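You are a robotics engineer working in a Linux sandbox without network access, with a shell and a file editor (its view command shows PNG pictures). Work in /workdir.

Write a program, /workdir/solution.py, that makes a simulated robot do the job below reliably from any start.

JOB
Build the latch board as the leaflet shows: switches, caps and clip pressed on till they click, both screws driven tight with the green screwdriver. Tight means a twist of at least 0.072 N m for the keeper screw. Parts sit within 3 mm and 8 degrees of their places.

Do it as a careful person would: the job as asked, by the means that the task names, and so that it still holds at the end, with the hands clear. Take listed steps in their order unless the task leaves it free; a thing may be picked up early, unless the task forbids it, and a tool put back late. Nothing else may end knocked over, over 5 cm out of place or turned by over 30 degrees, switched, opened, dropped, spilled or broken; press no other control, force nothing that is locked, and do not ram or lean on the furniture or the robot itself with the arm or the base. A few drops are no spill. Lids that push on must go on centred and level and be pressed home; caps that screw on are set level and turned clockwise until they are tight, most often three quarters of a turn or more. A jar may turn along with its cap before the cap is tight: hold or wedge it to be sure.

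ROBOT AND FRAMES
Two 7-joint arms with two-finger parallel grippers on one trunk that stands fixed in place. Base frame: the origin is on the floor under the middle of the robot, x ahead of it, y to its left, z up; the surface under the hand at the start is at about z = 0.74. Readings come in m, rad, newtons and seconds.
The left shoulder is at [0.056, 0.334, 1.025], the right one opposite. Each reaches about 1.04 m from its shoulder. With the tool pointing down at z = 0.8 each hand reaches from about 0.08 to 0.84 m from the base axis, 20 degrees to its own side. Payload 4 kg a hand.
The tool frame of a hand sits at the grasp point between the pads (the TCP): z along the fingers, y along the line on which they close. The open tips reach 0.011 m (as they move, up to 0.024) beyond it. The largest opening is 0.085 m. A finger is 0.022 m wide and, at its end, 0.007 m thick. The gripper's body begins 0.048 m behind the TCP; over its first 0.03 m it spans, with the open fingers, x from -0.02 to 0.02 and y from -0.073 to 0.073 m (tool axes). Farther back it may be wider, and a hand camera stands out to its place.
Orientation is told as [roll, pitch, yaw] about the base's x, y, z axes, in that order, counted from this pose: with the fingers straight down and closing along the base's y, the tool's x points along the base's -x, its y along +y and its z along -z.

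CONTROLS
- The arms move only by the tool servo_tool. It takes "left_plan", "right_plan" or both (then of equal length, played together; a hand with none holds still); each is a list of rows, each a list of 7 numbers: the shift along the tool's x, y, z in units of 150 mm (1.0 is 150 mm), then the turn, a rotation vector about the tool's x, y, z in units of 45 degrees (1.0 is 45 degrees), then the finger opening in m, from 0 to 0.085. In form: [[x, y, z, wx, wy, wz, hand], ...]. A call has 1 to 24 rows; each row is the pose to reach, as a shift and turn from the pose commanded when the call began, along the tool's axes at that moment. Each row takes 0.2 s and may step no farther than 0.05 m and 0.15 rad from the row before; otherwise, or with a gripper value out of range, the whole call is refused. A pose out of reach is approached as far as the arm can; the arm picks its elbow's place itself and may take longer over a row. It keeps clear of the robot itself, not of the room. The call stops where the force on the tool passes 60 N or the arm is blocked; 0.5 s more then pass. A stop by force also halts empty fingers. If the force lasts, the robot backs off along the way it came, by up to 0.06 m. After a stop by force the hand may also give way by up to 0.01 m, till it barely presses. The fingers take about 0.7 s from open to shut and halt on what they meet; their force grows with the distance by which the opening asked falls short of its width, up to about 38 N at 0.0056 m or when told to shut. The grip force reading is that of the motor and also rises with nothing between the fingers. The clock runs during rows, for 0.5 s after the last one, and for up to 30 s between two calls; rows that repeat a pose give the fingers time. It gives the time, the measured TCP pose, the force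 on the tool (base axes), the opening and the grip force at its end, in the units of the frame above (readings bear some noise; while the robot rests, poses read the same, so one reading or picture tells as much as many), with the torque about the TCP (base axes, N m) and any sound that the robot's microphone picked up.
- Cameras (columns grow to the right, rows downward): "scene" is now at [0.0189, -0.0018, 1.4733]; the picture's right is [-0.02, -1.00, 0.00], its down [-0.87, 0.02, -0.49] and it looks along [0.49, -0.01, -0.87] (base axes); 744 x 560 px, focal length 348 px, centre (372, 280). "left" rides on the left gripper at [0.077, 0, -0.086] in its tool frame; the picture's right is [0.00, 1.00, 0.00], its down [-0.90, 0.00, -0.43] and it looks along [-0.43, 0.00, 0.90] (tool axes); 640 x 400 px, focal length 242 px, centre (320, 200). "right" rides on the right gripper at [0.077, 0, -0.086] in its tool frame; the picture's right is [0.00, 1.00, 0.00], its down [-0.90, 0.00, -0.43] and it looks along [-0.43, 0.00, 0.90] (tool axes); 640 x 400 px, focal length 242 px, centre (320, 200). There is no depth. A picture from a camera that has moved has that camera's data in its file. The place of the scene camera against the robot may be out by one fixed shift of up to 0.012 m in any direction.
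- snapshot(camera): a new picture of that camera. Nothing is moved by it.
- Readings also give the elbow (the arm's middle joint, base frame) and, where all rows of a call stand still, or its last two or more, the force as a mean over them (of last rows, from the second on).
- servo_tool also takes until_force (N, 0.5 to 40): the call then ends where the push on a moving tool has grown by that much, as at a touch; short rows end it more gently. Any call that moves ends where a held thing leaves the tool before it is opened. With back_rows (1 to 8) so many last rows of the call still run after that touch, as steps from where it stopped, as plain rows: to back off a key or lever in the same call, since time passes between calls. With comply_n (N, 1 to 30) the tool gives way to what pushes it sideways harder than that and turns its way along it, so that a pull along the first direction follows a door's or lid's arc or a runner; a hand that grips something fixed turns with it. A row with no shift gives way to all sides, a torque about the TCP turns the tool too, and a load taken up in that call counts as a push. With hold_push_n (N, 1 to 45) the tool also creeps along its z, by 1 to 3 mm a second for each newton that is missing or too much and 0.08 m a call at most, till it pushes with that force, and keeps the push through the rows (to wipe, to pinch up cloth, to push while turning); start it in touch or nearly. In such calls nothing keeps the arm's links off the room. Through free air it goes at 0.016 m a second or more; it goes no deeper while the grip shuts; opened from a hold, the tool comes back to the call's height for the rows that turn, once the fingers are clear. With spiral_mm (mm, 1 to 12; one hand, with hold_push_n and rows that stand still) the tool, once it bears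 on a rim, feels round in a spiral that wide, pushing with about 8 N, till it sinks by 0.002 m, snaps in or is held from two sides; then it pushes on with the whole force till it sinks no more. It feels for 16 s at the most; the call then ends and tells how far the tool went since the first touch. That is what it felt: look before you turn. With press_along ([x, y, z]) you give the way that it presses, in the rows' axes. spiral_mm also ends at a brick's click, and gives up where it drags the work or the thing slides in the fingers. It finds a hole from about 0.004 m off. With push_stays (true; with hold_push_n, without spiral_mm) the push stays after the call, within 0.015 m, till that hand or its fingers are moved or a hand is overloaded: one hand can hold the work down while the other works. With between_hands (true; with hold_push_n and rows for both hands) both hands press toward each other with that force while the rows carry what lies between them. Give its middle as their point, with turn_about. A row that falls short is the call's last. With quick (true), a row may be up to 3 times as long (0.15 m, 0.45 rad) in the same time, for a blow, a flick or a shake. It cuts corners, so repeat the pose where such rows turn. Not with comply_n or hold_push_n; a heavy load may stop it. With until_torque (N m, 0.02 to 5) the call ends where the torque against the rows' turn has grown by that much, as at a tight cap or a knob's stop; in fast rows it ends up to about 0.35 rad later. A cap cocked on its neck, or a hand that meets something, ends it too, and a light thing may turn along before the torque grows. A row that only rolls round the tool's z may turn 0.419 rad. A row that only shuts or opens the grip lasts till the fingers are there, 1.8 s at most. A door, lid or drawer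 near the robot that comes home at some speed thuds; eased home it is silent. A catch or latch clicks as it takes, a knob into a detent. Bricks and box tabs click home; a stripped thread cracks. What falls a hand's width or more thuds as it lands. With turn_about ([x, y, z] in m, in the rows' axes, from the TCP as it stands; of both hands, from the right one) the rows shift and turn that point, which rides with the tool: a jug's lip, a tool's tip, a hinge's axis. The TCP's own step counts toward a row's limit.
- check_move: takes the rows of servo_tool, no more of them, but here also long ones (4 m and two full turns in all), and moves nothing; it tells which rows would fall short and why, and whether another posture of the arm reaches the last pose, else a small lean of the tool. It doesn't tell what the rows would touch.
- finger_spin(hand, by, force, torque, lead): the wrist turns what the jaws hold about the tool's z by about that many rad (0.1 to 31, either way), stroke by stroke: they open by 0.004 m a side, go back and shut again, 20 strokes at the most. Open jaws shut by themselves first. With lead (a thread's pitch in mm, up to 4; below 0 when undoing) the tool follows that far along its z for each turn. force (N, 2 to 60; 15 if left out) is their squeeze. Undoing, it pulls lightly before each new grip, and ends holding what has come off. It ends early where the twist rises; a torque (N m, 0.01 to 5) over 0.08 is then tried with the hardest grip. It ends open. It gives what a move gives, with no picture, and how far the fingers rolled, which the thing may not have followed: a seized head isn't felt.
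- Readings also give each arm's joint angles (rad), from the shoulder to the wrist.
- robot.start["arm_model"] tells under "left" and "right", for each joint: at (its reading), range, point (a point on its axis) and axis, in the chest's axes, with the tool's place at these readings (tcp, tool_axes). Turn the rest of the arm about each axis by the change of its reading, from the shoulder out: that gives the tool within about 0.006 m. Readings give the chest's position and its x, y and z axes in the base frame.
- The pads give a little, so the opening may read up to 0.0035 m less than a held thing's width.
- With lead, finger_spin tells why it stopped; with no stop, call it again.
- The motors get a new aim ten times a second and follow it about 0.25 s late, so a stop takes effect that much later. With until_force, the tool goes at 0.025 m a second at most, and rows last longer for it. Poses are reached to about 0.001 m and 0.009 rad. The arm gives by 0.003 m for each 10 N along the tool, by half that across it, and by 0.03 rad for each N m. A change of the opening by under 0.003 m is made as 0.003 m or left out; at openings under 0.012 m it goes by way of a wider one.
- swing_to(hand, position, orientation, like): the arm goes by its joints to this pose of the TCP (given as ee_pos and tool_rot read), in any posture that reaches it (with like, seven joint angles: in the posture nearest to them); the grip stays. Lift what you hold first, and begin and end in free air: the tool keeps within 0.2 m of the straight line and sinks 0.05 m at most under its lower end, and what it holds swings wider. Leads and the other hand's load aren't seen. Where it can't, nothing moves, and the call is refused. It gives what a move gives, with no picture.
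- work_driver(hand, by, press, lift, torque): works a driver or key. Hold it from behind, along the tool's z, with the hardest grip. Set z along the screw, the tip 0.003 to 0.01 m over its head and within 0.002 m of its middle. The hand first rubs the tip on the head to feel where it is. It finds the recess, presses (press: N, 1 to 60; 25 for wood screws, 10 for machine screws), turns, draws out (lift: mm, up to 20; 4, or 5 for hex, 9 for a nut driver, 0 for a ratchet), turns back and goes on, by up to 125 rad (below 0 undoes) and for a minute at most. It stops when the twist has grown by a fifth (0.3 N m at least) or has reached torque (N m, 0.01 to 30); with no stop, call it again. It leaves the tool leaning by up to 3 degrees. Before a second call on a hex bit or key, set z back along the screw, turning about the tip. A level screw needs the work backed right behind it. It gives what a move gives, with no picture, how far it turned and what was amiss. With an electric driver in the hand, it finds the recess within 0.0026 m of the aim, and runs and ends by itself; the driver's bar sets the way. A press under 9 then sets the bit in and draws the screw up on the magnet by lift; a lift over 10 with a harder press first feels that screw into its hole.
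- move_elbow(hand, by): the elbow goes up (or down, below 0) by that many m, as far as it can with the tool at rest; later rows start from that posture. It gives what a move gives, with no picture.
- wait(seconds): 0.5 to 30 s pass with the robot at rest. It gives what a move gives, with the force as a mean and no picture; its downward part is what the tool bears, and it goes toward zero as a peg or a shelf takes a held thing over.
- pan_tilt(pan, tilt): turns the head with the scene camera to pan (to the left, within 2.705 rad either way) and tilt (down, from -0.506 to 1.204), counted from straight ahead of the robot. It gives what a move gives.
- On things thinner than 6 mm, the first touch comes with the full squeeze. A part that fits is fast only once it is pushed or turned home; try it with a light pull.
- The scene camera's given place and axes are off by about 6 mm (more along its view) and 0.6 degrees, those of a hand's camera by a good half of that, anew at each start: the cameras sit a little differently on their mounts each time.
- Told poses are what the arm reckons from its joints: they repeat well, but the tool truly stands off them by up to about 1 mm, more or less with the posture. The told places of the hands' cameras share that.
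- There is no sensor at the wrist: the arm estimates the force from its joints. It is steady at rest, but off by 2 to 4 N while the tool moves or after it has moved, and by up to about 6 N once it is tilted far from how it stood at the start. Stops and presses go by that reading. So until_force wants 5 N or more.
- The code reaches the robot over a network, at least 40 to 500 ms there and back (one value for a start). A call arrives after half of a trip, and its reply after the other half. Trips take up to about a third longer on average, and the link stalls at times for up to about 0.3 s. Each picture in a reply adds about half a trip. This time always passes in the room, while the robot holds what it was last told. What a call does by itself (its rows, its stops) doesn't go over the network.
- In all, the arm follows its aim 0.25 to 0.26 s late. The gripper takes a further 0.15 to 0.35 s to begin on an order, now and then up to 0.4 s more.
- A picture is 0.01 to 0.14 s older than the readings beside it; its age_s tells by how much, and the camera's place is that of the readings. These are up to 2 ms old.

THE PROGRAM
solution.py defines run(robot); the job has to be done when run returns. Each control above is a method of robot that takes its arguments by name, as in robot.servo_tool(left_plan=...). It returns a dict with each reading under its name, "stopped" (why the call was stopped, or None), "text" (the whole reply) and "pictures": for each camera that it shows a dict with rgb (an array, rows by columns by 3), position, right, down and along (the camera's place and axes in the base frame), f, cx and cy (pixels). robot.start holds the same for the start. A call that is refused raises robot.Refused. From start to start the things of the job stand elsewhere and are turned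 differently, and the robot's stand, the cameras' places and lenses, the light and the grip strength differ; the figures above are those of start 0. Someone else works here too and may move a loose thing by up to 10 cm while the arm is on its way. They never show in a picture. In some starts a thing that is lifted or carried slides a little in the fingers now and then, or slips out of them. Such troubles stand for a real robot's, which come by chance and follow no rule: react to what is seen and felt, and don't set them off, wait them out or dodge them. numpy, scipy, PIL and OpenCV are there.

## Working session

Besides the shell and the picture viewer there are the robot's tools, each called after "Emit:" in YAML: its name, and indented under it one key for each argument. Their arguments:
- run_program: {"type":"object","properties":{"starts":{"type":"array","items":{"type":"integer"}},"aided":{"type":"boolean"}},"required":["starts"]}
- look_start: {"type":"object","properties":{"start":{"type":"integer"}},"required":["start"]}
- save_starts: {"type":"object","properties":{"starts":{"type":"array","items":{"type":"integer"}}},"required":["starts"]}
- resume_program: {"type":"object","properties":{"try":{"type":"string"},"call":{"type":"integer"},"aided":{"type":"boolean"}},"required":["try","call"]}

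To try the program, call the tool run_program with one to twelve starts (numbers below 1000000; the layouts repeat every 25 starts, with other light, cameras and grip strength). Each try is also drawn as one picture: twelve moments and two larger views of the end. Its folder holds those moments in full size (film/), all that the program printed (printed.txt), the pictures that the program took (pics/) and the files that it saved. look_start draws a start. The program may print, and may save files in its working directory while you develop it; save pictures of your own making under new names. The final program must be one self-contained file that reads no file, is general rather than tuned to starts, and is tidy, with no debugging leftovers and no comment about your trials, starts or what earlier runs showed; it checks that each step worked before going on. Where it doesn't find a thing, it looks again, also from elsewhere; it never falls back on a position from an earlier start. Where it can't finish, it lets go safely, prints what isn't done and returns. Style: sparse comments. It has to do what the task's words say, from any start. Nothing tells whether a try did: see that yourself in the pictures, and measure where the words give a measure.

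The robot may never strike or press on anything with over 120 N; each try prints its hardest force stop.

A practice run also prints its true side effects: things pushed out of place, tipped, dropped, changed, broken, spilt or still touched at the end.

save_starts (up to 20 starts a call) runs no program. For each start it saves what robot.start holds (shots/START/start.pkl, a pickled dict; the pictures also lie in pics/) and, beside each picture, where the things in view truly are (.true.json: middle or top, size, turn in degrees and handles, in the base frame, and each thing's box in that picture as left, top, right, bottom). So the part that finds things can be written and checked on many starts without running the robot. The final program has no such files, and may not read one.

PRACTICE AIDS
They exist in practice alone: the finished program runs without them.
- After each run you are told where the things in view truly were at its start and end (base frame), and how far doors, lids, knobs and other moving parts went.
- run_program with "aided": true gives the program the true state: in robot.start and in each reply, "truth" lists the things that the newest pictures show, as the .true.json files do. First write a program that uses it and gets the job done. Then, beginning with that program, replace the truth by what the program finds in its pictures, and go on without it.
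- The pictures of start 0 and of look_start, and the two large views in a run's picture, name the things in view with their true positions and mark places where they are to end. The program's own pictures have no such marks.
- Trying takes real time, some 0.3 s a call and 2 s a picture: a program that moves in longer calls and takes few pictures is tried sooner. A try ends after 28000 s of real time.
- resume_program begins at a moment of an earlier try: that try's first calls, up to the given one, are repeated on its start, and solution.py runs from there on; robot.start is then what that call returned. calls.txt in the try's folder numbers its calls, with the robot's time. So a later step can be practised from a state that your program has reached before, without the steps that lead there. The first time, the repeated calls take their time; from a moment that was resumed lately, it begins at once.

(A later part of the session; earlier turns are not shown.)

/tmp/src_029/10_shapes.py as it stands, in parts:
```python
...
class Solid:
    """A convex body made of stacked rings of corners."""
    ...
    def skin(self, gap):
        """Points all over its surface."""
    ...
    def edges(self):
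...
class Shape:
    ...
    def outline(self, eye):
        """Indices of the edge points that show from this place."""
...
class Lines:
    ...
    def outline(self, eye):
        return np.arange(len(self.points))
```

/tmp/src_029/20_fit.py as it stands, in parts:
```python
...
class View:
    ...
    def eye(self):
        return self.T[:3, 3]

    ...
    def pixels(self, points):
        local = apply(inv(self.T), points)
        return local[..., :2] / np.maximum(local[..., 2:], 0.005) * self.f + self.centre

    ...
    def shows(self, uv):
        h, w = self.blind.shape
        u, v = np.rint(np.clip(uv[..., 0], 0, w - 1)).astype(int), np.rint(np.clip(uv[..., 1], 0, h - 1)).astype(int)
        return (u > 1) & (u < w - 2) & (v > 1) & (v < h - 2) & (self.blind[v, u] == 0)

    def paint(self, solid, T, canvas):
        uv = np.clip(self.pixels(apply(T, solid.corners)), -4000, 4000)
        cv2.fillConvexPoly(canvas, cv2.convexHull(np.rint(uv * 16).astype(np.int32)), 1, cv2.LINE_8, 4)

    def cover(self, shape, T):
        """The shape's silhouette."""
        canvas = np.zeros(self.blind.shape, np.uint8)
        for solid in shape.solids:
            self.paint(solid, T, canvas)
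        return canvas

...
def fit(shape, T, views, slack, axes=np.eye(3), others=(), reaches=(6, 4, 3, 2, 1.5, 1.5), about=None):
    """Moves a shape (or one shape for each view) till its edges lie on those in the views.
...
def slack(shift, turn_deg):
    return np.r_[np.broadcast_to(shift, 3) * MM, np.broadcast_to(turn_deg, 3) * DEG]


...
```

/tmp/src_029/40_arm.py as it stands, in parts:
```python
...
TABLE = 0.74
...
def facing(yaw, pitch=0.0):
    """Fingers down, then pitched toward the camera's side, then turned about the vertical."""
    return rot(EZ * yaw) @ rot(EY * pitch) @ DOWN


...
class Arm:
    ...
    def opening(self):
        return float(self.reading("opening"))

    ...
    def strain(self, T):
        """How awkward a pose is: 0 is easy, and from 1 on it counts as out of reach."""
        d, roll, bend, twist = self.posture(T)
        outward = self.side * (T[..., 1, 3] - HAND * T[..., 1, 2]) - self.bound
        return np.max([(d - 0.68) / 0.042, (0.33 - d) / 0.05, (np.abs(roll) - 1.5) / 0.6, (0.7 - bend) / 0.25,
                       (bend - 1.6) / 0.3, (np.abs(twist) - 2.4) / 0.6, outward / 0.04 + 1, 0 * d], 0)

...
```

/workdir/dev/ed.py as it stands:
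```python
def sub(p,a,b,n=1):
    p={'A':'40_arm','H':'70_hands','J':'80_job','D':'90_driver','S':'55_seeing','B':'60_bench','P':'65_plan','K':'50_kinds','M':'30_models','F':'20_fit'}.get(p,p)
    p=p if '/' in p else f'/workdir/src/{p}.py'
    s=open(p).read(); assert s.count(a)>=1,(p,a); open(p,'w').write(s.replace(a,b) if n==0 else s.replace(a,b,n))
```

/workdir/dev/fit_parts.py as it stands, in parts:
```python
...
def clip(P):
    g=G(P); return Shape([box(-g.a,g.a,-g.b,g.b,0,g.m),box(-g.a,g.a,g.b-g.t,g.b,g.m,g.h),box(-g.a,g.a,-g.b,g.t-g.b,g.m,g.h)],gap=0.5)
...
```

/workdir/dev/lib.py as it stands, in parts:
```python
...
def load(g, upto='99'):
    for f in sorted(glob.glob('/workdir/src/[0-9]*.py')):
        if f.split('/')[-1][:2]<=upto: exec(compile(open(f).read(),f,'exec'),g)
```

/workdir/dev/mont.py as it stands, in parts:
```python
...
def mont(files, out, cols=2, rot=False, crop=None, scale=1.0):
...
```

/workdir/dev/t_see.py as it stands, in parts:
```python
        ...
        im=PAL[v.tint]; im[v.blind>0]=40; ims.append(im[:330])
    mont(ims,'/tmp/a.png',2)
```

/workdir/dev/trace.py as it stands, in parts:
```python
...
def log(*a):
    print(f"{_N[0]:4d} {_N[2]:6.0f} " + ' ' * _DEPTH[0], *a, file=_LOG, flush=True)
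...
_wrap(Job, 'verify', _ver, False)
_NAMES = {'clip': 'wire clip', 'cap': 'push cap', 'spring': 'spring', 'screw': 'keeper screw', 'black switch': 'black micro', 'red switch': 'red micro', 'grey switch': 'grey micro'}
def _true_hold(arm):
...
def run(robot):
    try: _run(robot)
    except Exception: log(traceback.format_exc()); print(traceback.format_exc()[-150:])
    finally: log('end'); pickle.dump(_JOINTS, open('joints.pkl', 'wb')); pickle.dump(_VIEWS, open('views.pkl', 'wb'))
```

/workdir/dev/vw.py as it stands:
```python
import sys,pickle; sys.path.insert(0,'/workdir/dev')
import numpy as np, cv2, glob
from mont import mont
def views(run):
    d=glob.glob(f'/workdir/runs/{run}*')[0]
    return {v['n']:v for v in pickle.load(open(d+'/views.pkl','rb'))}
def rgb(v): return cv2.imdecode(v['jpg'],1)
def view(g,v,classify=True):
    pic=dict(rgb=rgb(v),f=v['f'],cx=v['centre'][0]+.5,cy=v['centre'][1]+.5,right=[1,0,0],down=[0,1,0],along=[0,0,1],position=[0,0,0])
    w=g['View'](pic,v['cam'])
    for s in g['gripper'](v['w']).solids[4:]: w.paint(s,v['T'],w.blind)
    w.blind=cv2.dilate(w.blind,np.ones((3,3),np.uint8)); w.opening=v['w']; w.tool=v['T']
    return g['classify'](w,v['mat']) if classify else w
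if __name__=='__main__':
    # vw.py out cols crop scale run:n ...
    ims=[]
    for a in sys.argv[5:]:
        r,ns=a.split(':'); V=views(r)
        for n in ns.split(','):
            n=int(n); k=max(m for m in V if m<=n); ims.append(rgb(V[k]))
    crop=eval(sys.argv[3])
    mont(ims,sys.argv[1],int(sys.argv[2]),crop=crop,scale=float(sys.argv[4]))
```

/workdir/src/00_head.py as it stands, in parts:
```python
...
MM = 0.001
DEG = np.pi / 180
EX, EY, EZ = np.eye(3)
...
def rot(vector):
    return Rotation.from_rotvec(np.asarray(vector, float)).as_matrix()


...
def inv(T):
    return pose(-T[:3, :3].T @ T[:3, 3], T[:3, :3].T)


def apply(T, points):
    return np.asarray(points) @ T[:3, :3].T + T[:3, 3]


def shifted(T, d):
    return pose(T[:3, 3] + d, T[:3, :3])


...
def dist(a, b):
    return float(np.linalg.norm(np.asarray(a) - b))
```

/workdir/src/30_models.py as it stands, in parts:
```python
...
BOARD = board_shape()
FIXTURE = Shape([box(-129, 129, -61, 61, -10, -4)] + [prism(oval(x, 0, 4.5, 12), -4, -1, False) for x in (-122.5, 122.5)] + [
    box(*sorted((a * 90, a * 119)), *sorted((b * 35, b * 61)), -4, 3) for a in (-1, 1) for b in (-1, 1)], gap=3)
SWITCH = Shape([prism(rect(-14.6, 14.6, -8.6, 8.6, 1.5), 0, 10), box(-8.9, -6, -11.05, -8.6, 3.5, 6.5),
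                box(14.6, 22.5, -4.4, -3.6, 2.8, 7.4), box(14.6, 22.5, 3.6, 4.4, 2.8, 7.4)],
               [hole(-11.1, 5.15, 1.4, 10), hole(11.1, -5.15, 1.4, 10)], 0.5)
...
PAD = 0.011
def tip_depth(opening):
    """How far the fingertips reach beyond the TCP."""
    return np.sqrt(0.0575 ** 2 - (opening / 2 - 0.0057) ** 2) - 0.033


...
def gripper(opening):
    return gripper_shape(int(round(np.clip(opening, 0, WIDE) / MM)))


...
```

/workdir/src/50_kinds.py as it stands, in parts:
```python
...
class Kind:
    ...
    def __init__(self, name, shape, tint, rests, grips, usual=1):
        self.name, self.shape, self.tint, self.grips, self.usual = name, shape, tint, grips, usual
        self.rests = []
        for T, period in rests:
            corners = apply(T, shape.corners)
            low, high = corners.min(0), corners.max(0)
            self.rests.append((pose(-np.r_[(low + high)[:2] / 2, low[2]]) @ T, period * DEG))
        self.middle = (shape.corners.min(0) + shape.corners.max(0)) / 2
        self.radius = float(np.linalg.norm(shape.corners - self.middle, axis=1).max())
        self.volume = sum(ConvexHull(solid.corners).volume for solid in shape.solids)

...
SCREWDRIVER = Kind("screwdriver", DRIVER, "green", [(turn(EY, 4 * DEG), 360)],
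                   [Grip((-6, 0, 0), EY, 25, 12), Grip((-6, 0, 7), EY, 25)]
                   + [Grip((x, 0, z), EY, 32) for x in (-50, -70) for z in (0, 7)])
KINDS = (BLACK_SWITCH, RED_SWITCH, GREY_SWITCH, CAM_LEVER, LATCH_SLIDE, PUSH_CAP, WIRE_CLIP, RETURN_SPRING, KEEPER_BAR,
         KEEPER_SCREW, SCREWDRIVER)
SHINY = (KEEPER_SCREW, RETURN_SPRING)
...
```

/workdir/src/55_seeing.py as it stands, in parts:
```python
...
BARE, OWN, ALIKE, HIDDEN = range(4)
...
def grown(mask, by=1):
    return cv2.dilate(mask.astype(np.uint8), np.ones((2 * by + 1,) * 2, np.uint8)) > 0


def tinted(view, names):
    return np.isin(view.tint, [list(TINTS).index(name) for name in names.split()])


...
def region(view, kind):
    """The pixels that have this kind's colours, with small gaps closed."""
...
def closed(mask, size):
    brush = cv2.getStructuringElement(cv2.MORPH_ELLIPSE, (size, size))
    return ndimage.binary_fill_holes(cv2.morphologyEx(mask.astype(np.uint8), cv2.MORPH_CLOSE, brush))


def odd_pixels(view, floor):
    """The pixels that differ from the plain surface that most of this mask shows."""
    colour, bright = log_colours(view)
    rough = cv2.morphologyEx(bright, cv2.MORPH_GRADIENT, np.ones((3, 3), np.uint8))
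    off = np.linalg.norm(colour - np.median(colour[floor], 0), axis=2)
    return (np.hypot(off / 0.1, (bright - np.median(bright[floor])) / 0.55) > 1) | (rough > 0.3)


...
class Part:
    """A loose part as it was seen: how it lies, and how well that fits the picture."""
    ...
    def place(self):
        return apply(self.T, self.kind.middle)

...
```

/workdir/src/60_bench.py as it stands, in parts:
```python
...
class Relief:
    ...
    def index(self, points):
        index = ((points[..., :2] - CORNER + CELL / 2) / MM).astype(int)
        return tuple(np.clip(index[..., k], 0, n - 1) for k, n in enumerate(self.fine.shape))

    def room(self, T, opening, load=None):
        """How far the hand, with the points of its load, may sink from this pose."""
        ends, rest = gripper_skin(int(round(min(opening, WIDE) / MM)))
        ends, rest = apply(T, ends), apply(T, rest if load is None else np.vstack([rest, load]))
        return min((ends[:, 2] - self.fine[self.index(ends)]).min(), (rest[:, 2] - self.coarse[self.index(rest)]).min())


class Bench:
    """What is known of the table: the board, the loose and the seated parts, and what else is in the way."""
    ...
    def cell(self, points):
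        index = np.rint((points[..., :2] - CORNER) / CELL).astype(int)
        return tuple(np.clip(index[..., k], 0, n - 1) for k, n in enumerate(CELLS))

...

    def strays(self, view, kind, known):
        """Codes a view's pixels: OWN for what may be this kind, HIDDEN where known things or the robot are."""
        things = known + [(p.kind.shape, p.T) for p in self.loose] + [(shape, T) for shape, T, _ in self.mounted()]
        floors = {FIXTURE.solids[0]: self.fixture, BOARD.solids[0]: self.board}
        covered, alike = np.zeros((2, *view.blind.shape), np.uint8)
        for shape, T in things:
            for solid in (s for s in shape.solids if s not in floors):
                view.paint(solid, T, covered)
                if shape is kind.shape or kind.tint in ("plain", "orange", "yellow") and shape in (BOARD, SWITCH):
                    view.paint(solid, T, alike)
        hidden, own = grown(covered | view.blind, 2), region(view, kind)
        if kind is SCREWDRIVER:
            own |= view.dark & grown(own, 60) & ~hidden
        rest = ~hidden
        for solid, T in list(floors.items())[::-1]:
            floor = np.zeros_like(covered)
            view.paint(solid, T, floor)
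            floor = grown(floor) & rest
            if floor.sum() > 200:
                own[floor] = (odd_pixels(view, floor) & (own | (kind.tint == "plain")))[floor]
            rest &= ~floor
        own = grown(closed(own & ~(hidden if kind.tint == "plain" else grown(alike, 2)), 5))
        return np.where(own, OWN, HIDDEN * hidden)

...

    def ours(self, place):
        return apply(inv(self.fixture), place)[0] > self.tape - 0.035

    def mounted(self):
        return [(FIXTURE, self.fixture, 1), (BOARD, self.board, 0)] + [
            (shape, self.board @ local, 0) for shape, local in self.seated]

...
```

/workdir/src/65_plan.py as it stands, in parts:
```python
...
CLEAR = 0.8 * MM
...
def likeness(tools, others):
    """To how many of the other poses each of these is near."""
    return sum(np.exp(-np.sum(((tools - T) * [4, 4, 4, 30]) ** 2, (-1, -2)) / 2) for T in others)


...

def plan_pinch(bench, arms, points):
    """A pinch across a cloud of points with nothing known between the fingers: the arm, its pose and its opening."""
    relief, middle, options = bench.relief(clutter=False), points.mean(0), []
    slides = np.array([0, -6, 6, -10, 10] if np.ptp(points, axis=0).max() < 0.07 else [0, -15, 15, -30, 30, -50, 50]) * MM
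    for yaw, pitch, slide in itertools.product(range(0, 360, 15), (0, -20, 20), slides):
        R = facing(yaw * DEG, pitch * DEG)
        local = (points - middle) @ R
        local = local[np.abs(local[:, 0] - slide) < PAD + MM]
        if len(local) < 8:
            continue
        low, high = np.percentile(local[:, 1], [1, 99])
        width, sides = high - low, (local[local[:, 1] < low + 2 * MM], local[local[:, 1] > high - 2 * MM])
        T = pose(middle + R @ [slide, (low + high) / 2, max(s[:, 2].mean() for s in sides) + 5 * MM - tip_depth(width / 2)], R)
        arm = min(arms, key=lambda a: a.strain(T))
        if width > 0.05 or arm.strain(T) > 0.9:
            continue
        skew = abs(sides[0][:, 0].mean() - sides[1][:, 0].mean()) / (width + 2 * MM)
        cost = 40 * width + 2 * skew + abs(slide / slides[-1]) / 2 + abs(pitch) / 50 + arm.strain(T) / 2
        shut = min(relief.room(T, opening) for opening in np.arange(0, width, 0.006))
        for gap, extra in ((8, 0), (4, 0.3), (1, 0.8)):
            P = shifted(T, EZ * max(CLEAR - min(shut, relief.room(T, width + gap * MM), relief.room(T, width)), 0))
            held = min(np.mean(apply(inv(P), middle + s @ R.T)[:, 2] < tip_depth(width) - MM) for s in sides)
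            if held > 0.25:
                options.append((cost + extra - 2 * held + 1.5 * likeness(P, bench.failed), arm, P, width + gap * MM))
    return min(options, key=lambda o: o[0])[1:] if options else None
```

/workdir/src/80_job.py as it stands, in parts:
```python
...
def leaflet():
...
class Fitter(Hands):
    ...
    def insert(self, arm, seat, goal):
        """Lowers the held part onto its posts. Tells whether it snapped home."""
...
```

```bash
cd /workdir && export OMP_NUM_THREADS=1 && python - <<'E'
import sys; sys.path.insert(0,'dev')
from ed import sub
B=open('src/60_bench.py').read()
a=B.index('    def strays(self'); b=B.index('    def ours(self')
B=B[:a]+B[b:]
open('src/60_bench.py','w').write(B)
open('src/62_strays.py','w').write('''

# ---------------------------------------------------------------- parts that lie anyhow

class Stray:
    """Looks for a part of one kind in views from all round, whatever it lies on. also: poses not to count."""

    def __init__(self, bench, kind, views, also=()):
        self.bench, self.kind, self.views, self.relief = bench, kind, views, bench.relief(clutter=False)
        self.known = [(shape, T) for shape, T, _ in bench.mounted()]
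        self.codes = [self.code(view, [(kind.shape, T) for T in also]) for view in views]

    def code(self, view, also):
        """For each pixel: OWN where the part may show, HIDDEN where known things or the robot are, else BARE."""
        kind, floors = self.kind, {BOARD.solids[0]: self.bench.board, FIXTURE.solids[0]: self.bench.fixture}
        covered, alike = np.zeros((2, *view.blind.shape), np.uint8)
        for shape, T in self.known + also + [(p.kind.shape, p.T) for p in self.bench.loose]:
            for solid in (s for s in shape.solids if s not in floors):
                view.paint(solid, T, covered)
                if shape is kind.shape or kind.tint in ("orange", "yellow") and shape in (BOARD, SWITCH):
                    view.paint(solid, T, alike)
        hidden, own = grown(covered | view.blind, 2), region(view, kind)
        rest = ~hidden
        for solid, T in floors.items():
            whole, top = np.zeros((2, *hidden.shape), np.uint8)
            view.paint(solid, T, whole)
            view.paint(Solid(solid.rings[[1, 1]] / MM), T, top)
            whole, top = grown(whole, 3) & rest, ~grown(top == 0, 3) & rest
            if top.sum() > 200:
                own[top] = (odd_pixels(view, top) & (own | (kind.tint == "plain")))[top]
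            hidden, rest = hidden | whole & ~top, rest & ~whole
        if kind is SCREWDRIVER:
            own |= view.dark & grown(own, 60) & ~hidden
        own = grown(closed(own & ~(hidden if kind.tint == "plain" else grown(alike, 2)), 5))
        return np.where(own, OWN, HIDDEN * hidden)

    def at(self, points):
        """The codes that the views have for these points."""
        codes = np.full((len(self.views), *points.shape[:-1]), HIDDEN)
        for view, code, out in zip(self.views, self.codes, codes):
            uv = view.pixels(points)
            shown = view.shows(uv)
            out[shown] = code[tuple(np.rint(uv[shown]).astype(int).T[::-1])]
        return codes

    def hull(self, place, within):
        """Points throughout the thing near a place that is most like the part; None if there is none."""
        step, kind = max(within / 60, MM), self.kind
        grid = np.mgrid[-within:within:step, -within:within:step, 0:0.055:step].transpose(1, 2, 3, 0) + [*place[:2], TABLE]
        free = (grid[..., 2] > self.relief.fine[self.relief.index(grid)] + MM) & ~self.bench.big[self.bench.cell(grid)]
        codes = self.at(grid)
        solid = free & np.all(codes != BARE, 0) & (np.sum(codes == OWN, 0) >= 2)
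        labels, count = ndimage.label(ndimage.binary_opening(solid, np.ones((2, 2, 2))), np.ones((3, 3, 3)))
        fits = []
        for points in (grid[labels == label] for label in range(1, count + 1)):
            span = np.percentile(np.linalg.norm((points - points.mean(0))[:, :2], axis=1), 80)
            share = len(points) * step ** 3 / kind.volume
            if span < 1.2 * kind.radius + 0.002 and share > 0.25 and self.bench.ours(points.mean(0)):
                fits.append((abs(np.log(share / 2)) + 5 * dist(points.mean(0)[:2], place[:2]), points))
        return min(fits, key=lambda f: f[0])[1] if fits else None

    def agreement(self, poses):
        """How well the part, in each of these poses, keeps within the silhouettes and rests on what is under it."""
        points = self.kind.shape.points
        points = points[::len(points) // 120 + 1] @ np.swapaxes(poses[..., :3, :3], -1, -2) + poses[..., None, :3, 3]
        sunk = points[..., 2] < self.relief.fine[self.relief.index(points)] - MM
        return (np.array([-1, 1, 1, 0.7])[self.at(points)].mean(0) - 2 * sunk - 8 * (points[..., 2] - TABLE)).mean(-1)

    def pose(self, hull):
        """The pose in which the part fills the hull, by its silhouettes and then by its edges."""
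        kind, middle, chance = self.kind, hull.mean(0), np.random.default_rng(0)
        axis = np.linalg.svd((hull - middle)[:, :2], full_matrices=False)[2][0]
        yaws = np.arctan2(axis[1], axis[0]) + np.arange(0, 360, 180 if kind.radius > 0.05 else 30) * DEG
        poses = np.array([pose(middle - 3 * MM * EZ, rot(EZ * yaw) @ rest[:3, :3]) @ pose(-kind.middle)
                          for rest, period in kind.rests for yaw in yaws[:len(yaws) if period else 1]])
        for size in np.geomspace(4, 0.5, 16):
            shifts, turns = chance.normal(size=(2, 40, 3)) * chance.random((40, 1)) * size * MM
            turns = turns * 1.3 / np.maximum([0.015, kind.radius, kind.radius], 0.015)
            steps = [pose(kind.middle + d, rot(w)) @ pose(-kind.middle) for d, w in zip(shifts, turns)]
            tried = poses[:, None] @ np.array(steps + [np.eye(4)])
            merit = self.agreement(tried)
            poses = tried[np.arange(len(poses)), merit.argmax(1)][np.argsort(-merit.max(1))[:20 if size > 1.5 else 10]]
        if kind in SHINY:
            return poses[0]
        freedom = slack(2, np.maximum([6, 0, 0], 0.12 / max(kind.radius, 0.02)))
        fits = [fit(kind.shape, T, self.views, freedom, T[:3, :3], self.known) for T in poses]
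        return max(fits, key=lambda f: f[1] + self.agreement(f[0]))[0]
''')
P=open('src/65_plan.py').read()
a=P.index('def plan_pinch')
P=P[:a]+'''def plan_pinch(bench, arms, kind, P):
    """A pinch across a part in any pose, with nothing else between the fingers: the arm, its pose and its opening."""
    points = apply(P, np.vstack([solid.skin(1.5 * MM) for solid in kind.shape.solids]))
    relief, middle, options = bench.relief(clutter=False), apply(P, kind.middle - 0.04 * EX * (kind is SCREWDRIVER)), []
    slides = np.array([0, -6, 6, -10, 10, -14, 14] if kind.radius < 0.05 else [0, -12, 12, -24, 24, -36, 36]) * MM
    heading = P[:3, np.argmin(np.abs(P[2, :2]) + [0, 0.5])]
    for yaw, pitch, slide in itertools.product(range(0, 360, 15), (0, -20, 20), slides):
        R = facing(np.arctan2(heading[1], heading[0]) + yaw * DEG, pitch * DEG)
        local = (points - middle) @ R
        local = local[np.abs(local[:, 0] - slide) < PAD + MM]
        if len(local) < 8:
            continue
        low, high = local[:, 1].min(), local[:, 1].max()
        width, sides = high - low, (local[local[:, 1] < low + MM], local[local[:, 1] > high - MM])
        T = pose(middle + R @ [slide, (low + high) / 2, max(s[:, 2].mean() for s in sides) + 6 * MM - tip_depth(width)], R)
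        arm = min(arms, key=lambda a: a.strain(T))
        if width > 0.045 or arm.strain(T) > 0.9:
            continue
        skew = max(max(a[:, k].min() - b[:, k].max() for a, b in (sides, sides[::-1]) for k in (0, 2)), 0) / width
        cost = 10 * width + 3 * skew + 8 * abs(slide) / kind.radius ** 0.5 / 2 + abs(pitch) / 50 + arm.strain(T) / 2
        shut = min(relief.room(T, opening) for opening in np.linspace(width, 0.4 * width, 4))
        for gap, extra in ((10, 0), (6, 0.2), (3, 0.6)):
            G = shifted(T, EZ * max(CLEAR - min(shut, relief.room(T, width + gap * MM)), 0))
            pads = [apply(inv(G), middle + s @ R.T) for s in sides]
            held = min(np.minimum(tip_depth(width) - p[:, 2], PAD - np.abs(p[:, 0])).max() for p in pads)
            if held > MM and skew < 0.6:
                cost_here = cost + extra + 4 * MM / min(held, 6 * MM) + 1.5 * likeness(G, bench.failed)
                options.append((cost_here, arm, G, width + gap * MM))
    return min(options, key=lambda o: o[0])[1:] if options else None
'''
open('src/65_plan.py','w').write(P)
E
cat > dev/hl.py <<'E'
import sys,time,glob,pickle; sys.path.insert(0,'/workdir/dev')
from lib import load; load(globals())
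from vw import views, view as mk
from mont import mont
np.set_printoptions(precision=1,suppress=True,linewidth=200)
KN={k.name:k for k in KINDS}
_C={}
class FakeArm(Arm):
    def __init__(s,side): s.side=side; s.name='left' if side>0 else 'right'; s.shoulder=np.array([.056,.334*side,1.025]); s.bound=0.6
ARMS=[FakeArm(1),FakeArm(-1)]
def hulls(run):
    if run not in _C: _C[run]=views(run),pickle.load(open(glob.glob(f'/workdir/runs/{run}*')[0]+'/hulls.pkl','rb'))
    return _C[run]
def case(run,n):
    V,H=hulls(run); h=[h for h in H if h['views'][-1]==n][0]
    b=Bench(); b.board,b.fixture,b.tape,b.big,b.heights=h['board'],h['fixture'],h['tape'],h['big'],h['heights']
    b.seated=[(s.kind.shape,s.local) for s in leaflet()[:h['seated']]]
    b.loose=[Part(KN[k],r,T,1) for k,r,T in h['loose']]
    k=KN[h['kind']]
    return b,[mk(globals(),V[m]) for m in h['views']],k,h,V
NAMES = {'clip': 'wire clip', 'cap': 'push cap', 'screw': 'keeper screw', 'black switch': 'black micro', 'red switch': 'red micro', 'grey switch': 'grey micro'}
def show(run,n,half=45,size=240):
    b,vs,k,h,V=case(run,n); t=time.time(); S=Stray(b,k,vs,h['known'])
    pts=S.hull(h['place'],h['within']); c=h['place'] if pts is None else pts.mean(0); P=pin=None
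    if pts is not None and h['within']!=0.13:
        P=S.pose(pts); t1=time.time(); pin=plan_pinch(b,ARMS,k,P); m=apply(P,k.middle)
        tr=[q for v in h['views'] for q in V[v]['truth'] or [] if NAMES.get(k.name,k.name) in q['name'] and 'centre' in q]
        q=min(tr,key=lambda q:dist(q['centre'],m)) if tr else dict(centre=m*0)
        print(run,n,k.name,'err',(m-q['centre'])*1000,'tilt',round(np.arccos(P[2,2])/DEG),q.get('tilt'),'agree %.2f'%S.agreement(P),'pinch',pin and (apply(inv(P),apply(pin[1],EZ*tip_depth(pin[2])))*1000,round(pin[2]*1000)),'%.1f %.1f s'%(t1-t,time.time()-t1))
    else: print(run,n,k.name,None if pts is None else (len(pts),c*1000))
    c=np.r_[c[:2],0.757]; out=[]
    for v,code in zip(vs,S.codes):
        im=v.rgb.clip(0,255).astype('u1').copy()
        u=v.pixels(c); r=int(max(half,k.radius*1400)*MM*v.f/dist(v.eye,c)); s=size/(2*r)
        M=np.array([[s,0,size/2-s*u[0]],[0,s,size/2-s*u[1]]])
        im=cv2.warpAffine(im,M,(size,size),flags=cv2.INTER_CUBIC); cd=cv2.warpAffine(code.astype('u1'),M,(size,size),flags=cv2.INTER_NEAREST)
        for val,col in ((HIDDEN,(0,120,255)),(OWN,(255,0,255))):
            cs,_=cv2.findContours((cd==val).astype('u1'),cv2.RETR_LIST,cv2.CHAIN_APPROX_NONE); cv2.drawContours(im,cs,-1,col,1)
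        if P is not None:
            for q in v.pixels(apply(P,k.shape.points[k.shape.outline(apply(inv(P),v.eye))]))@M[:,:2].T+M[:,2]: cv2.circle(im,tuple(int(x) for x in q),0,(255,255,0))
        if pin:
            for j in (5,9): cv2.polylines(im,[(v.pixels(apply(pin[1],gripper(pin[2]).solids[j].rings[-1]))@M[:,:2].T+M[:,2]).astype('i4')],True,(0,255,0))
        out.append(im)
    cv2.putText(out[0],f'{run[-2:]}:{n} {k.name}',(2,12),0,0.45,(255,255,0))
    return out
if __name__=='__main__':
    ims=[]; per=int(sys.argv[1])
    for a in sys.argv[2:]:
        r,ns=a.split(':')
        ns=[int(n) for n in ns.split(',')] if ns else [h['views'][-1] for h in hulls(r)[1] if h['within']!=0.13]
        for n in ns: ims+=show(r,n)[:per]
    mont(ims,'/tmp/a.png',6 if per<4 else 4)
E
python dev/hl.py 2 032_start75:87,212,297,696,763 032_start77:88,160,249,321,427,499,567 032_start80:83,151,228,378
```

```text
032_start75 87 black switch err [-0.1  0.6  0.4] tilt 160 161 agree 0.58 pinch (array([9.1, 0. , 8.3]), 27) 1.2 2.8 s
032_start75 212 grey switch err [-0.1  0.3  0.3] tilt 69 70 agree 0.64 pinch (array([4.9, 4. , 9.4]), 49) 1.3 0.9 s
032_start75 297 grey switch err [0.  0.3 0.3] tilt 69 70 agree 0.66 pinch (array([4.9, 4. , 9.4]), 49) 1.2 0.9 s
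032_start75 696 cam lever err [-0.6  0.7  0.9] tilt 90 90 agree 0.75 pinch (array([-6.4,  4.7,  4.4]), 19) 1.3 1.2 s
032_start75 763 cam lever err [-0.1  0.8  0.6] tilt 90 90 agree 0.87 pinch (array([-13.8,  -5.5,   4.4]), 19) 1.2 1.1 s
032_start77 88 black switch err [ 0.   0.2 -1.1] tilt 0 0 agree 0.50 pinch (array([9.9, 0. , 2.8]), 20) 1.2 1.0 s
032_start77 160 black switch err [-0.2  0.1 -1.2] tilt 2 0 agree 0.49 pinch (array([11.9, -0.1, 10.3]), 27) 1.2 1.0 s
032_start77 249 red switch err [-0.6 -0.7  2.9] tilt 95 63 agree 0.69 pinch (array([4.7, 7.3, 5.6]), 21) 1.2 1.1 s
032_start77 321 red switch err [ 1.1 -0.3  4.9] tilt 91 0 agree 0.48 pinch (array([-2.4,  5.9,  5.1]), 20) 1.2 1.1 s
032_start77 427 cam lever err [ 0.  -0.3 -0.2] tilt 1 0 agree 0.78 pinch (array([-3. ,  0.8,  1.9]), 26) 1.3 1.0 s
032_start77 499 cam lever err [ 0.3 -0.6 -0. ] tilt 1 0 agree 0.82 pinch (array([-6.5,  0.1,  1.1]), 26) 1.3 1.0 s
032_start77 567 latch slide err [-0.2 -0.5 -0.6] tilt 4 4 agree 0.68 pinch (array([0.2, 0.1, 1.6]), 22) 1.1 0.7 s
032_start80 83 black switch err [ 0.1 -0.6 -1. ] tilt 5 3 agree 0.76 pinch (array([ 4. , -1.1,  7.3]), 48) 1.2 0.9 s
032_start80 151 red switch err [-3.9  1.2  6.4] tilt 90 180 agree 0.49 pinch (array([6.1, 4.5, 5. ]), 20) 1.2 1.0 s
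032_start80 228 grey switch err [-0.7  7.4  3.8] tilt 90 90 agree 0.51 pinch (array([3. , 6.1, 5. ]), 20) 1.2 0.9 s
032_start80 378 cam lever err [-0.5 -0.6 -0.1] tilt 4 0 agree 0.64 pinch None 1.3 1.0 s/workdir/src/30_models.py:80: RuntimeWarning: invalid value encountered in sqrt
  return np.sqrt(0.0575 ** 2 - (opening / 2 - 0.0057) ** 2) - 0.033
```

View /tmp/a.png

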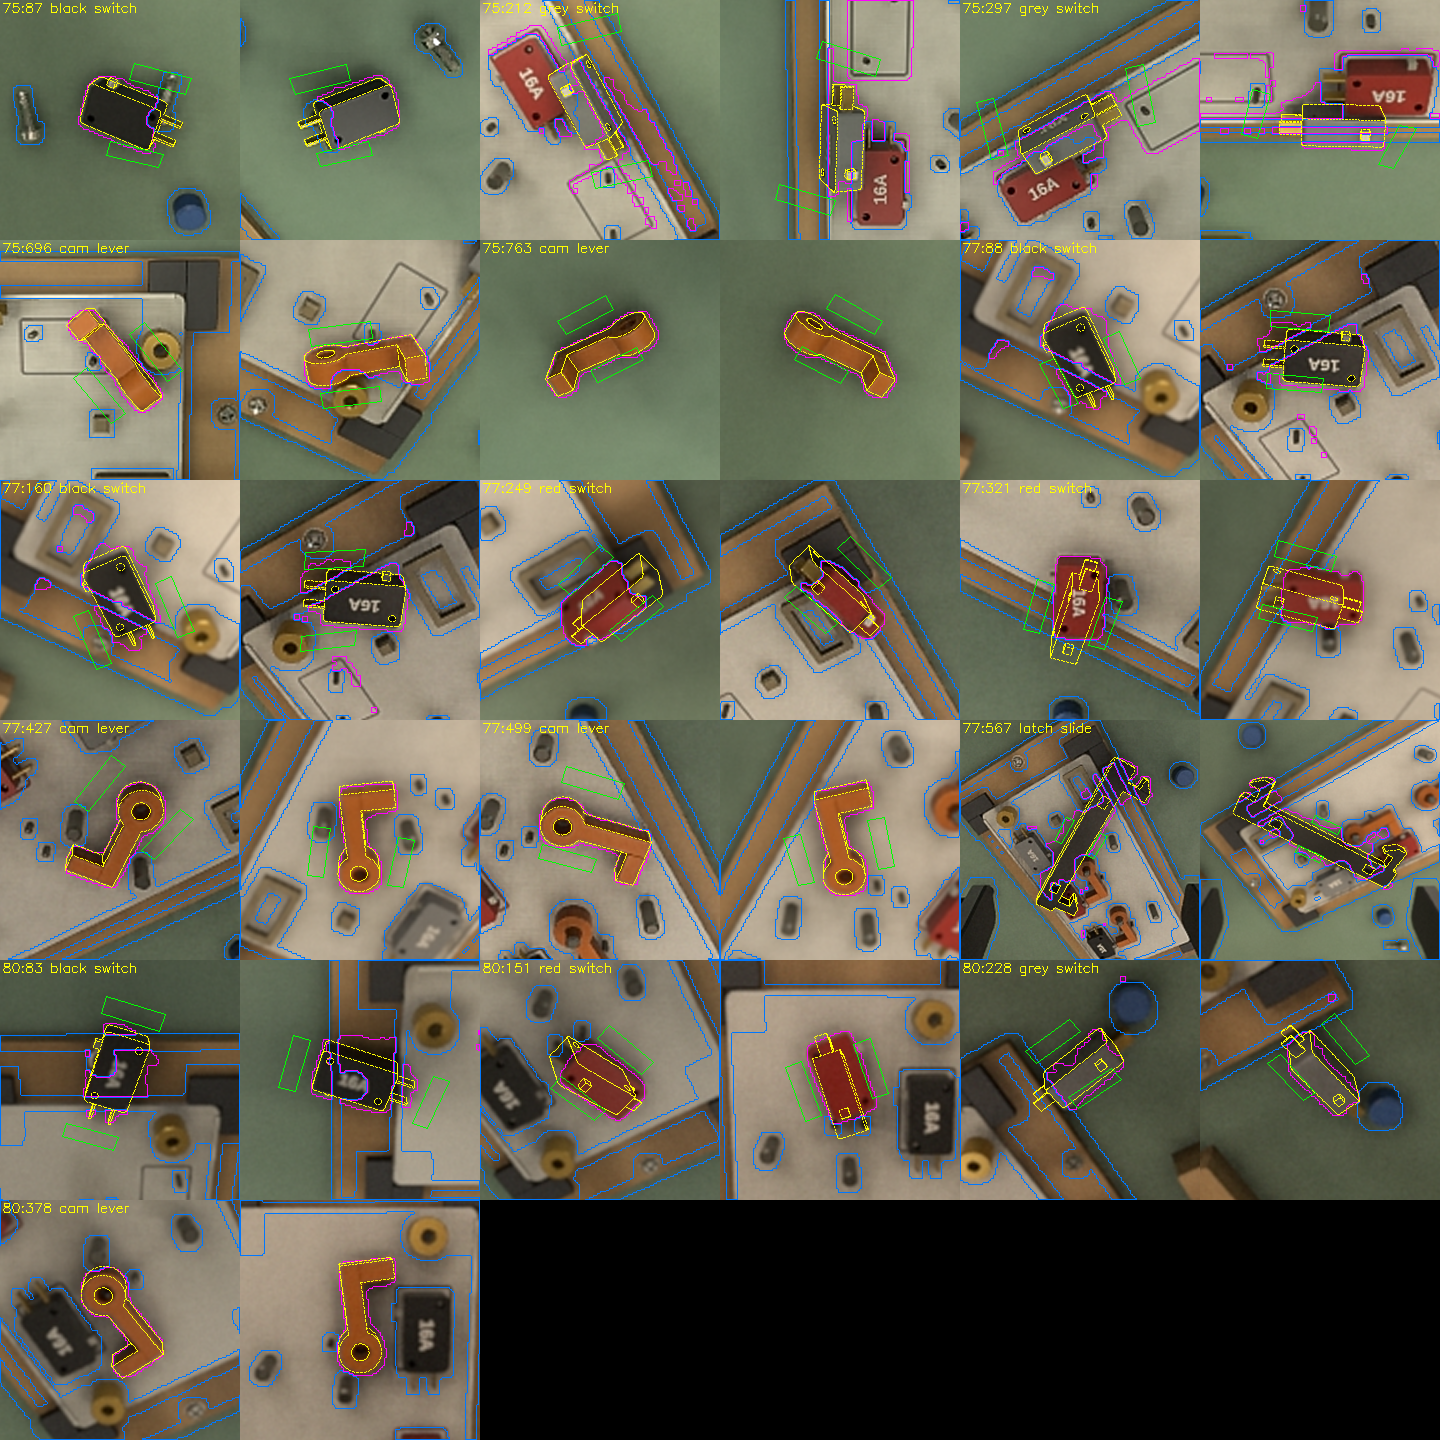

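```bash
cd /workdir && export OMP_NUM_THREADS=1 && python - <<'E'
import sys; sys.path.insert(0,'dev')
from ed import sub
X='/workdir/src/62_strays.py'
s=open(X).read()
a=s.index('    def agreement(self')
s=s[:a]+'''    def agreement(self, poses):
        """How well the part, in each of these poses, keeps within the silhouettes and rests on what is under it."""
        points = self.skin @ np.swapaxes(poses[..., :3, :3], -1, -2) + poses[..., None, :3, 3]
        sunk = points[..., 2] < self.relief.fine[self.relief.index(points)] - MM
        return (np.array([-1, 1, 1, 0.7])[self.at(points)].mean(0) - 2 * sunk - 8 * (points[..., 2] - TABLE)).mean(-1)

    def settle(self, poses):
        """The few best poses that a random search finds from these."""
        kind, chance = self.kind, np.random.default_rng(0)
        for size in np.geomspace(4, 0.5, 16):
            shifts, turns = chance.normal(size=(2, 40, 3)) * chance.random((40, 1)) * size * MM
            turns = turns * 1.3 / np.maximum([0.015, kind.radius, kind.radius], 0.015)
            steps = [pose(kind.middle + d, rot(w)) @ pose(-kind.middle) for d, w in zip(shifts, turns)]
            tried = poses[:, None] @ np.array(steps + [np.eye(4)])
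            merit = self.agreement(tried)
            poses = tried[np.arange(len(poses)), merit.argmax(1)][np.argsort(-merit.max(1))[:6 if size > 1.5 else 4]]
        return poses

    def pose(self, hull):
        """The pose in which the part fills the hull, by its silhouettes and then by its edges."""
        kind, middle, fits = self.kind, hull.mean(0), []
        axis = np.linalg.svd((hull - middle)[:, :2], full_matrices=False)[2][0]
        yaws = np.arctan2(axis[1], axis[0]) + np.arange(0, 360, 180 if kind.radius > 0.05 else 30) * DEG
        spots = [tuple(np.rint(uv[view.shows(uv)]).astype(int).T[::-1]) for view in self.views for uv in [view.pixels(hull)]]
        for rest, period in kind.rests:
            starts = [pose(middle - 3 * MM * EZ, rot(EZ * yaw) @ rest[:3, :3]) @ pose(-kind.middle) for yaw in yaws]
            for T in self.settle(np.array(starts if period else starts[:1])):
                found = 0
                if kind not in SHINY:
                    freedom = slack(2, np.maximum([6, 0, 0], 0.12 / max(kind.radius, 0.02)))
                    T, found = fit(kind.shape, T, self.views, freedom, T[:3, :3], self.known)
                filled = [grown(view.cover(kind.shape, T), 2)[spot][code[spot] == OWN]
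                          for view, code, spot in zip(self.views, self.codes, spots)]
                fits.append((2 * found + self.agreement(T) + np.concatenate(filled).mean(), T))
        return max(fits, key=lambda f: f[0])[1]
'''
open(X,'w').write(s)
sub(X,'''        self.codes = [self''','''        self.skin = np.random.default_rng(0).permutation(kind.skin)[:200]
        self.codes = [self''')
sub(X,'''        if kind is SCREWDRIVER:
            own |= view.dark & grown(own, 60) & ~hidden
''','''        if kind is SCREWDRIVER:
            own |= view.dark & grown(own, 60) & ~hidden
        if kind.shape is SWITCH:
            hidden |= grown(own, 20) & grown(tinted(view, "orange wood yellow") & rest | tinted(view, "yellow"))
''')
sub('K','''        self.volume = sum''','''        self.skin = np.vstack([solid.skin(1.5 * MM) for solid in shape.solids])
        self.volume = sum''')
sub('P','''    points = apply(P, np.vstack([solid.skin(1.5 * MM) for solid in kind.shape.solids]))
    relief, middle, options = bench.relief(clutter=False), apply(P, kind.middle - 0.04 * EX * (kind is SCREWDRIVER)), []''',
'''    points, middle = apply(P, kind.skin), apply(P, kind.skin.mean(0))
    relief, options = bench.relief(clutter=False), []''')
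sub('P','''(0, -20, 20), slides)''','''(0, -20, 20, -40, 40), slides)''')
sub('P','''        if len(local) < 8:
            continue''','''        if len(local) < 8 or np.ptp(local[:, 1]) > 0.045:
            continue''')
sub('P','if width > 0.045 or arm.strain(T) > 0.9:','if arm.strain(T) > 0.9:')
sub('P','cost = 10 * width + 3 * skew + 8 * abs(slide) / kind.radius ** 0.5 / 2','cost = 30 * width + 3 * skew + abs(slide / slides[-1]) / 2')
E
python dev/hl.py 2 032_start75:87,212,297,696,763 032_start77:88,160,249,321,427,499,567 032_start80:83,151,228,378
```

```text
032_start75 87 black switch err [-0.1  0.6  0.5] tilt 160 161 agree 0.81 pinch (array([7.9, 0. , 7.8]), 27) 2.0 3.6 s
032_start75 212 grey switch err [-0.2  0.6 -0.2] tilt 110 70 agree 0.53 pinch (array([ 3.9,  3.5, -1.8]), 48) 2.1 1.4 s
032_start75 297 grey switch err [ 0.9  0.3 -2. ] tilt 111 70 agree 0.59 pinch (array([ 3.8, -6.7,  1. ]), 47) 2.0 1.4 s
032_start75 696 cam lever err [-0.6  0.7  0.9] tilt 90 90 agree 0.81 pinch (array([-5.6,  4.5,  4.4]), 19) 1.6 1.7 s
032_start75 763 cam lever err [-0.1  0.8  0.5] tilt 91 90 agree 0.92 pinch (array([-13. ,  -5.5,   4.5]), 19) 1.6 1.7 s
032_start77 88 black switch err [ 0.1  0.3 -1.1] tilt 1 0 agree 0.37 pinch (array([ 8.5, -0. ,  2.8]), 23) 1.9 1.5 s
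032_start77 160 black switch err [-0.2  0.1 -1.2] tilt 2 0 agree 0.37 pinch (array([8.5, 0.1, 2.8]), 20) 1.9 1.5 s
032_start77 249 red switch err [-0.1 -1.7 -0.3] tilt 5 63 agree 0.72 pinch (array([ 8.1, -0.1, -0.4]), 27) 1.9 1.6 s
032_start77 321 red switch err [ 0.5  0.3 -0.3] tilt 1 0 agree 0.70 pinch (array([12.5, -0. ,  1.5]), 27) 1.8 1.5 s
032_start77 427 cam lever err [-0.  -0.3 -0.2] tilt 1 0 agree 0.84 pinch (array([-2. ,  0.5,  1.9]), 26) 1.5 1.5 s
032_start77 499 cam lever err [ 0.3 -0.6  0. ] tilt 1 0 agree 0.86 pinch (array([-6.1,  0.1,  1.1]), 26) 1.6 1.5 s
032_start77 567 latch slide err [-0.2 -0.5 -0.7] tilt 176 4 agree 0.74 pinch (array([-0.2, -0. ,  4.4]), 26) 1.1 0.9 s
032_start80 83 black switch err [ 0.1 -0.6 -0.9] tilt 4 3 agree 0.69 pinch (array([10.5,  0.1,  7.6]), 28) 1.8 1.4 s
032_start80 151 red switch err [-0.3 -0.3  0.6] tilt 178 180 agree 0.60 pinch (array([-3.6, -1.3,  9. ]), 30) 2.0 1.4 s
032_start80 228 grey switch err [-1.4 -1.   4.4] tilt 110 90 agree 0.68 pinch (array([7.5, 5.4, 7. ]), 25) 1.9 1.3 s
032_start80 378 cam lever err [-0.6 -0.6 -0.2] tilt 5 0 agree 0.72 pinch (array([-34. ,   5.6,  12.8]), 30) 1.7 1.5 s
```

```bash
cd /workdir && export OMP_NUM_THREADS=1 && python dev/hl.py 4 032_start77:249 032_start80:228,378
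```

```text
032_start77 249 red switch err [-0.1 -1.7 -0.3] tilt 5 63 agree 0.72 pinch (array([ 8.1, -0.1, -0.4]), 27) 1.9 3.2 s
032_start80 228 grey switch err [-1.4 -1.   4.4] tilt 110 90 agree 0.68 pinch (array([7.5, 5.4, 7. ]), 25) 1.9 1.3 s
032_start80 378 cam lever err [-0.6 -0.6 -0.2] tilt 5 0 agree 0.72 pinch (array([-34. ,   5.6,  12.8]), 30) 1.6 1.6 s
```

View /tmp/a.png

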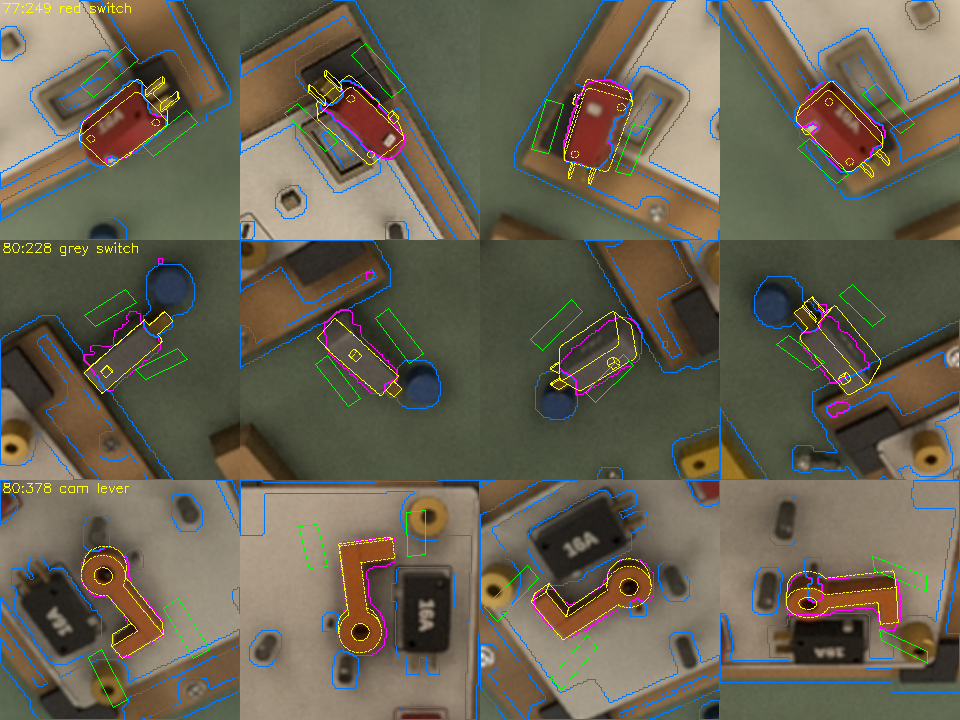

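```bash
cd /workdir && export OMP_NUM_THREADS=1 && python - <<'E'
import sys; sys.path.insert(0,'dev')
from ed import sub
X='/workdir/src/62_strays.py'
s=open(X).read()
a=s.index('    def pose(self')
s=s[:a]+'''    def pose(self, hull):
        """The pose in which the part fills the hull, by its silhouettes and then by its edges."""
        kind, middle, fits = self.kind, hull.mean(0), []
        axis = np.linalg.svd((hull - middle)[:, :2], full_matrices=False)[2][0]
        yaws = np.arctan2(axis[1], axis[0]) + np.arange(0, 360, 180 if kind.radius > 0.05 else 30) * DEG
        spots = [tuple(np.rint(uv[view.shows(uv)]).astype(int).T[::-1]) for view in self.views for uv in [view.pixels(hull)]]

        def judged(T):
            found, freedom = 0, slack(2, [6, 0.12 / kind.radius, 0.12 / kind.radius])
            if kind not in SHINY:
                T, found = fit(kind.shape, T, self.views, freedom, T[:3, :3], self.known)
            filled = [grown(view.cover(kind.shape, T), 2)[spot][code[spot] == OWN]
                      for view, code, spot in zip(self.views, self.codes, spots)]
            return 2 * found + self.agreement(T) + np.concatenate(filled).mean(), T
        for rest, period in kind.rests:
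            starts = [pose(middle - 3 * MM * EZ, rot(EZ * yaw) @ rest[:3, :3]) @ pose(-kind.middle) for yaw in yaws]
            fits += map(judged, self.settle(np.array(starts if period else starts[:1])))
        for _ in range(0 if kind in SHINY else 2):
            T, body = max(fits, key=lambda f: f[0])[1], kind.shape.solids[0].corners.mean(0)
            turns = [EX * a * DEG for a in (0, -60, -30, 30, 60, 180)] + [EY * np.pi, EZ * np.pi]
            fits += [judged(shifted(T @ pose(body, rot(w)) @ pose(-body), -EZ * d * MM)) for w in turns for d in (0, 3)]
        return max(fits, key=lambda f: f[0])[1]
'''
open(X,'w').write(s)
E
python dev/hl.py 2 032_start75:87,212,297,696,763 032_start77:88,160,249,321,427,499,567 032_start80:83,151,228,378
```

```text
032_start75 87 black switch err [-0.1  0.6  0.5] tilt 160 161 agree 0.81 pinch (array([7.9, 0. , 7.8]), 27) 3.8 3.5 s
032_start75 212 grey switch err [-0.2  0.6 -0.2] tilt 110 70 agree 0.53 pinch (array([ 3.9,  3.5, -1.8]), 48) 4.0 1.4 s
032_start75 297 grey switch err [ 0.9  0.3 -2. ] tilt 110 70 agree 0.60 pinch (array([ 3.8, -6.7,  1. ]), 47) 4.0 1.3 s
032_start75 696 cam lever err [-0.6  0.7  0.9] tilt 90 90 agree 0.81 pinch (array([-5.6,  4.5,  4.4]), 19) 3.4 1.6 s
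032_start75 763 cam lever err [-0.1  0.8  0.5] tilt 91 90 agree 0.92 pinch (array([-13. ,  -5.5,   4.5]), 19) 3.4 1.7 s
032_start77 88 black switch err [-0.1 -0.2  0.1] tilt 12 0 agree 0.57 pinch (array([8.5, 0.6, 2.1]), 25) 3.8 1.5 s
032_start77 160 black switch err [-0.2 -0.5  0.3] tilt 14 0 agree 0.58 pinch (array([ 2.5, -1. ,  6. ]), 31) 4.0 1.5 s
032_start77 249 red switch err [ 1.3 -0.  -2.2] tilt 116 63 agree 0.66 pinch (array([ 3.3, -1.6,  5.9]), 48) 4.2 1.6 s
032_start77 321 red switch err [ 0.5  0.3 -0.3] tilt 1 0 agree 0.70 pinch (array([12.5, -0. ,  1.5]), 27) 3.8 1.6 s
032_start77 427 cam lever err [-0.1 -0.4 -0.3] tilt 1 0 agree 0.85 pinch (array([-2. ,  0.6,  2. ]), 26) 3.7 1.6 s
032_start77 499 cam lever err [ 0.3 -0.6  0. ] tilt 1 0 agree 0.87 pinch (array([-6.1,  0. ,  1.1]), 26) 3.9 1.7 s
032_start77 567 latch slide err [-0.2 -0.5 -0.7] tilt 4 4 agree 0.72 pinch (array([0. , 0.1, 1.6]), 22) 4.8 1.0 s
032_start80 83 black switch err [ 0.1 -0.6 -0.9] tilt 4 3 agree 0.69 pinch (array([10.5,  0.1,  7.6]), 28) 4.1 1.5 s
032_start80 151 red switch err [-0.3 -0.3  0.6] tilt 178 180 agree 0.60 pinch (array([-3.6, -1.3,  9. ]), 30) 4.1 1.5 s
032_start80 228 grey switch err [ 0.3 -0.2  0.5] tilt 90 90 agree 0.71 pinch (array([ 3.1, -5.8,  5. ]), 20) 4.2 1.4 s
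032_start80 378 cam lever err [-0.6 -0.6 -0.2] tilt 5 0 agree 0.72 pinch (array([-34. ,   5.6,  12.8]), 30) 3.8 1.4 s
```

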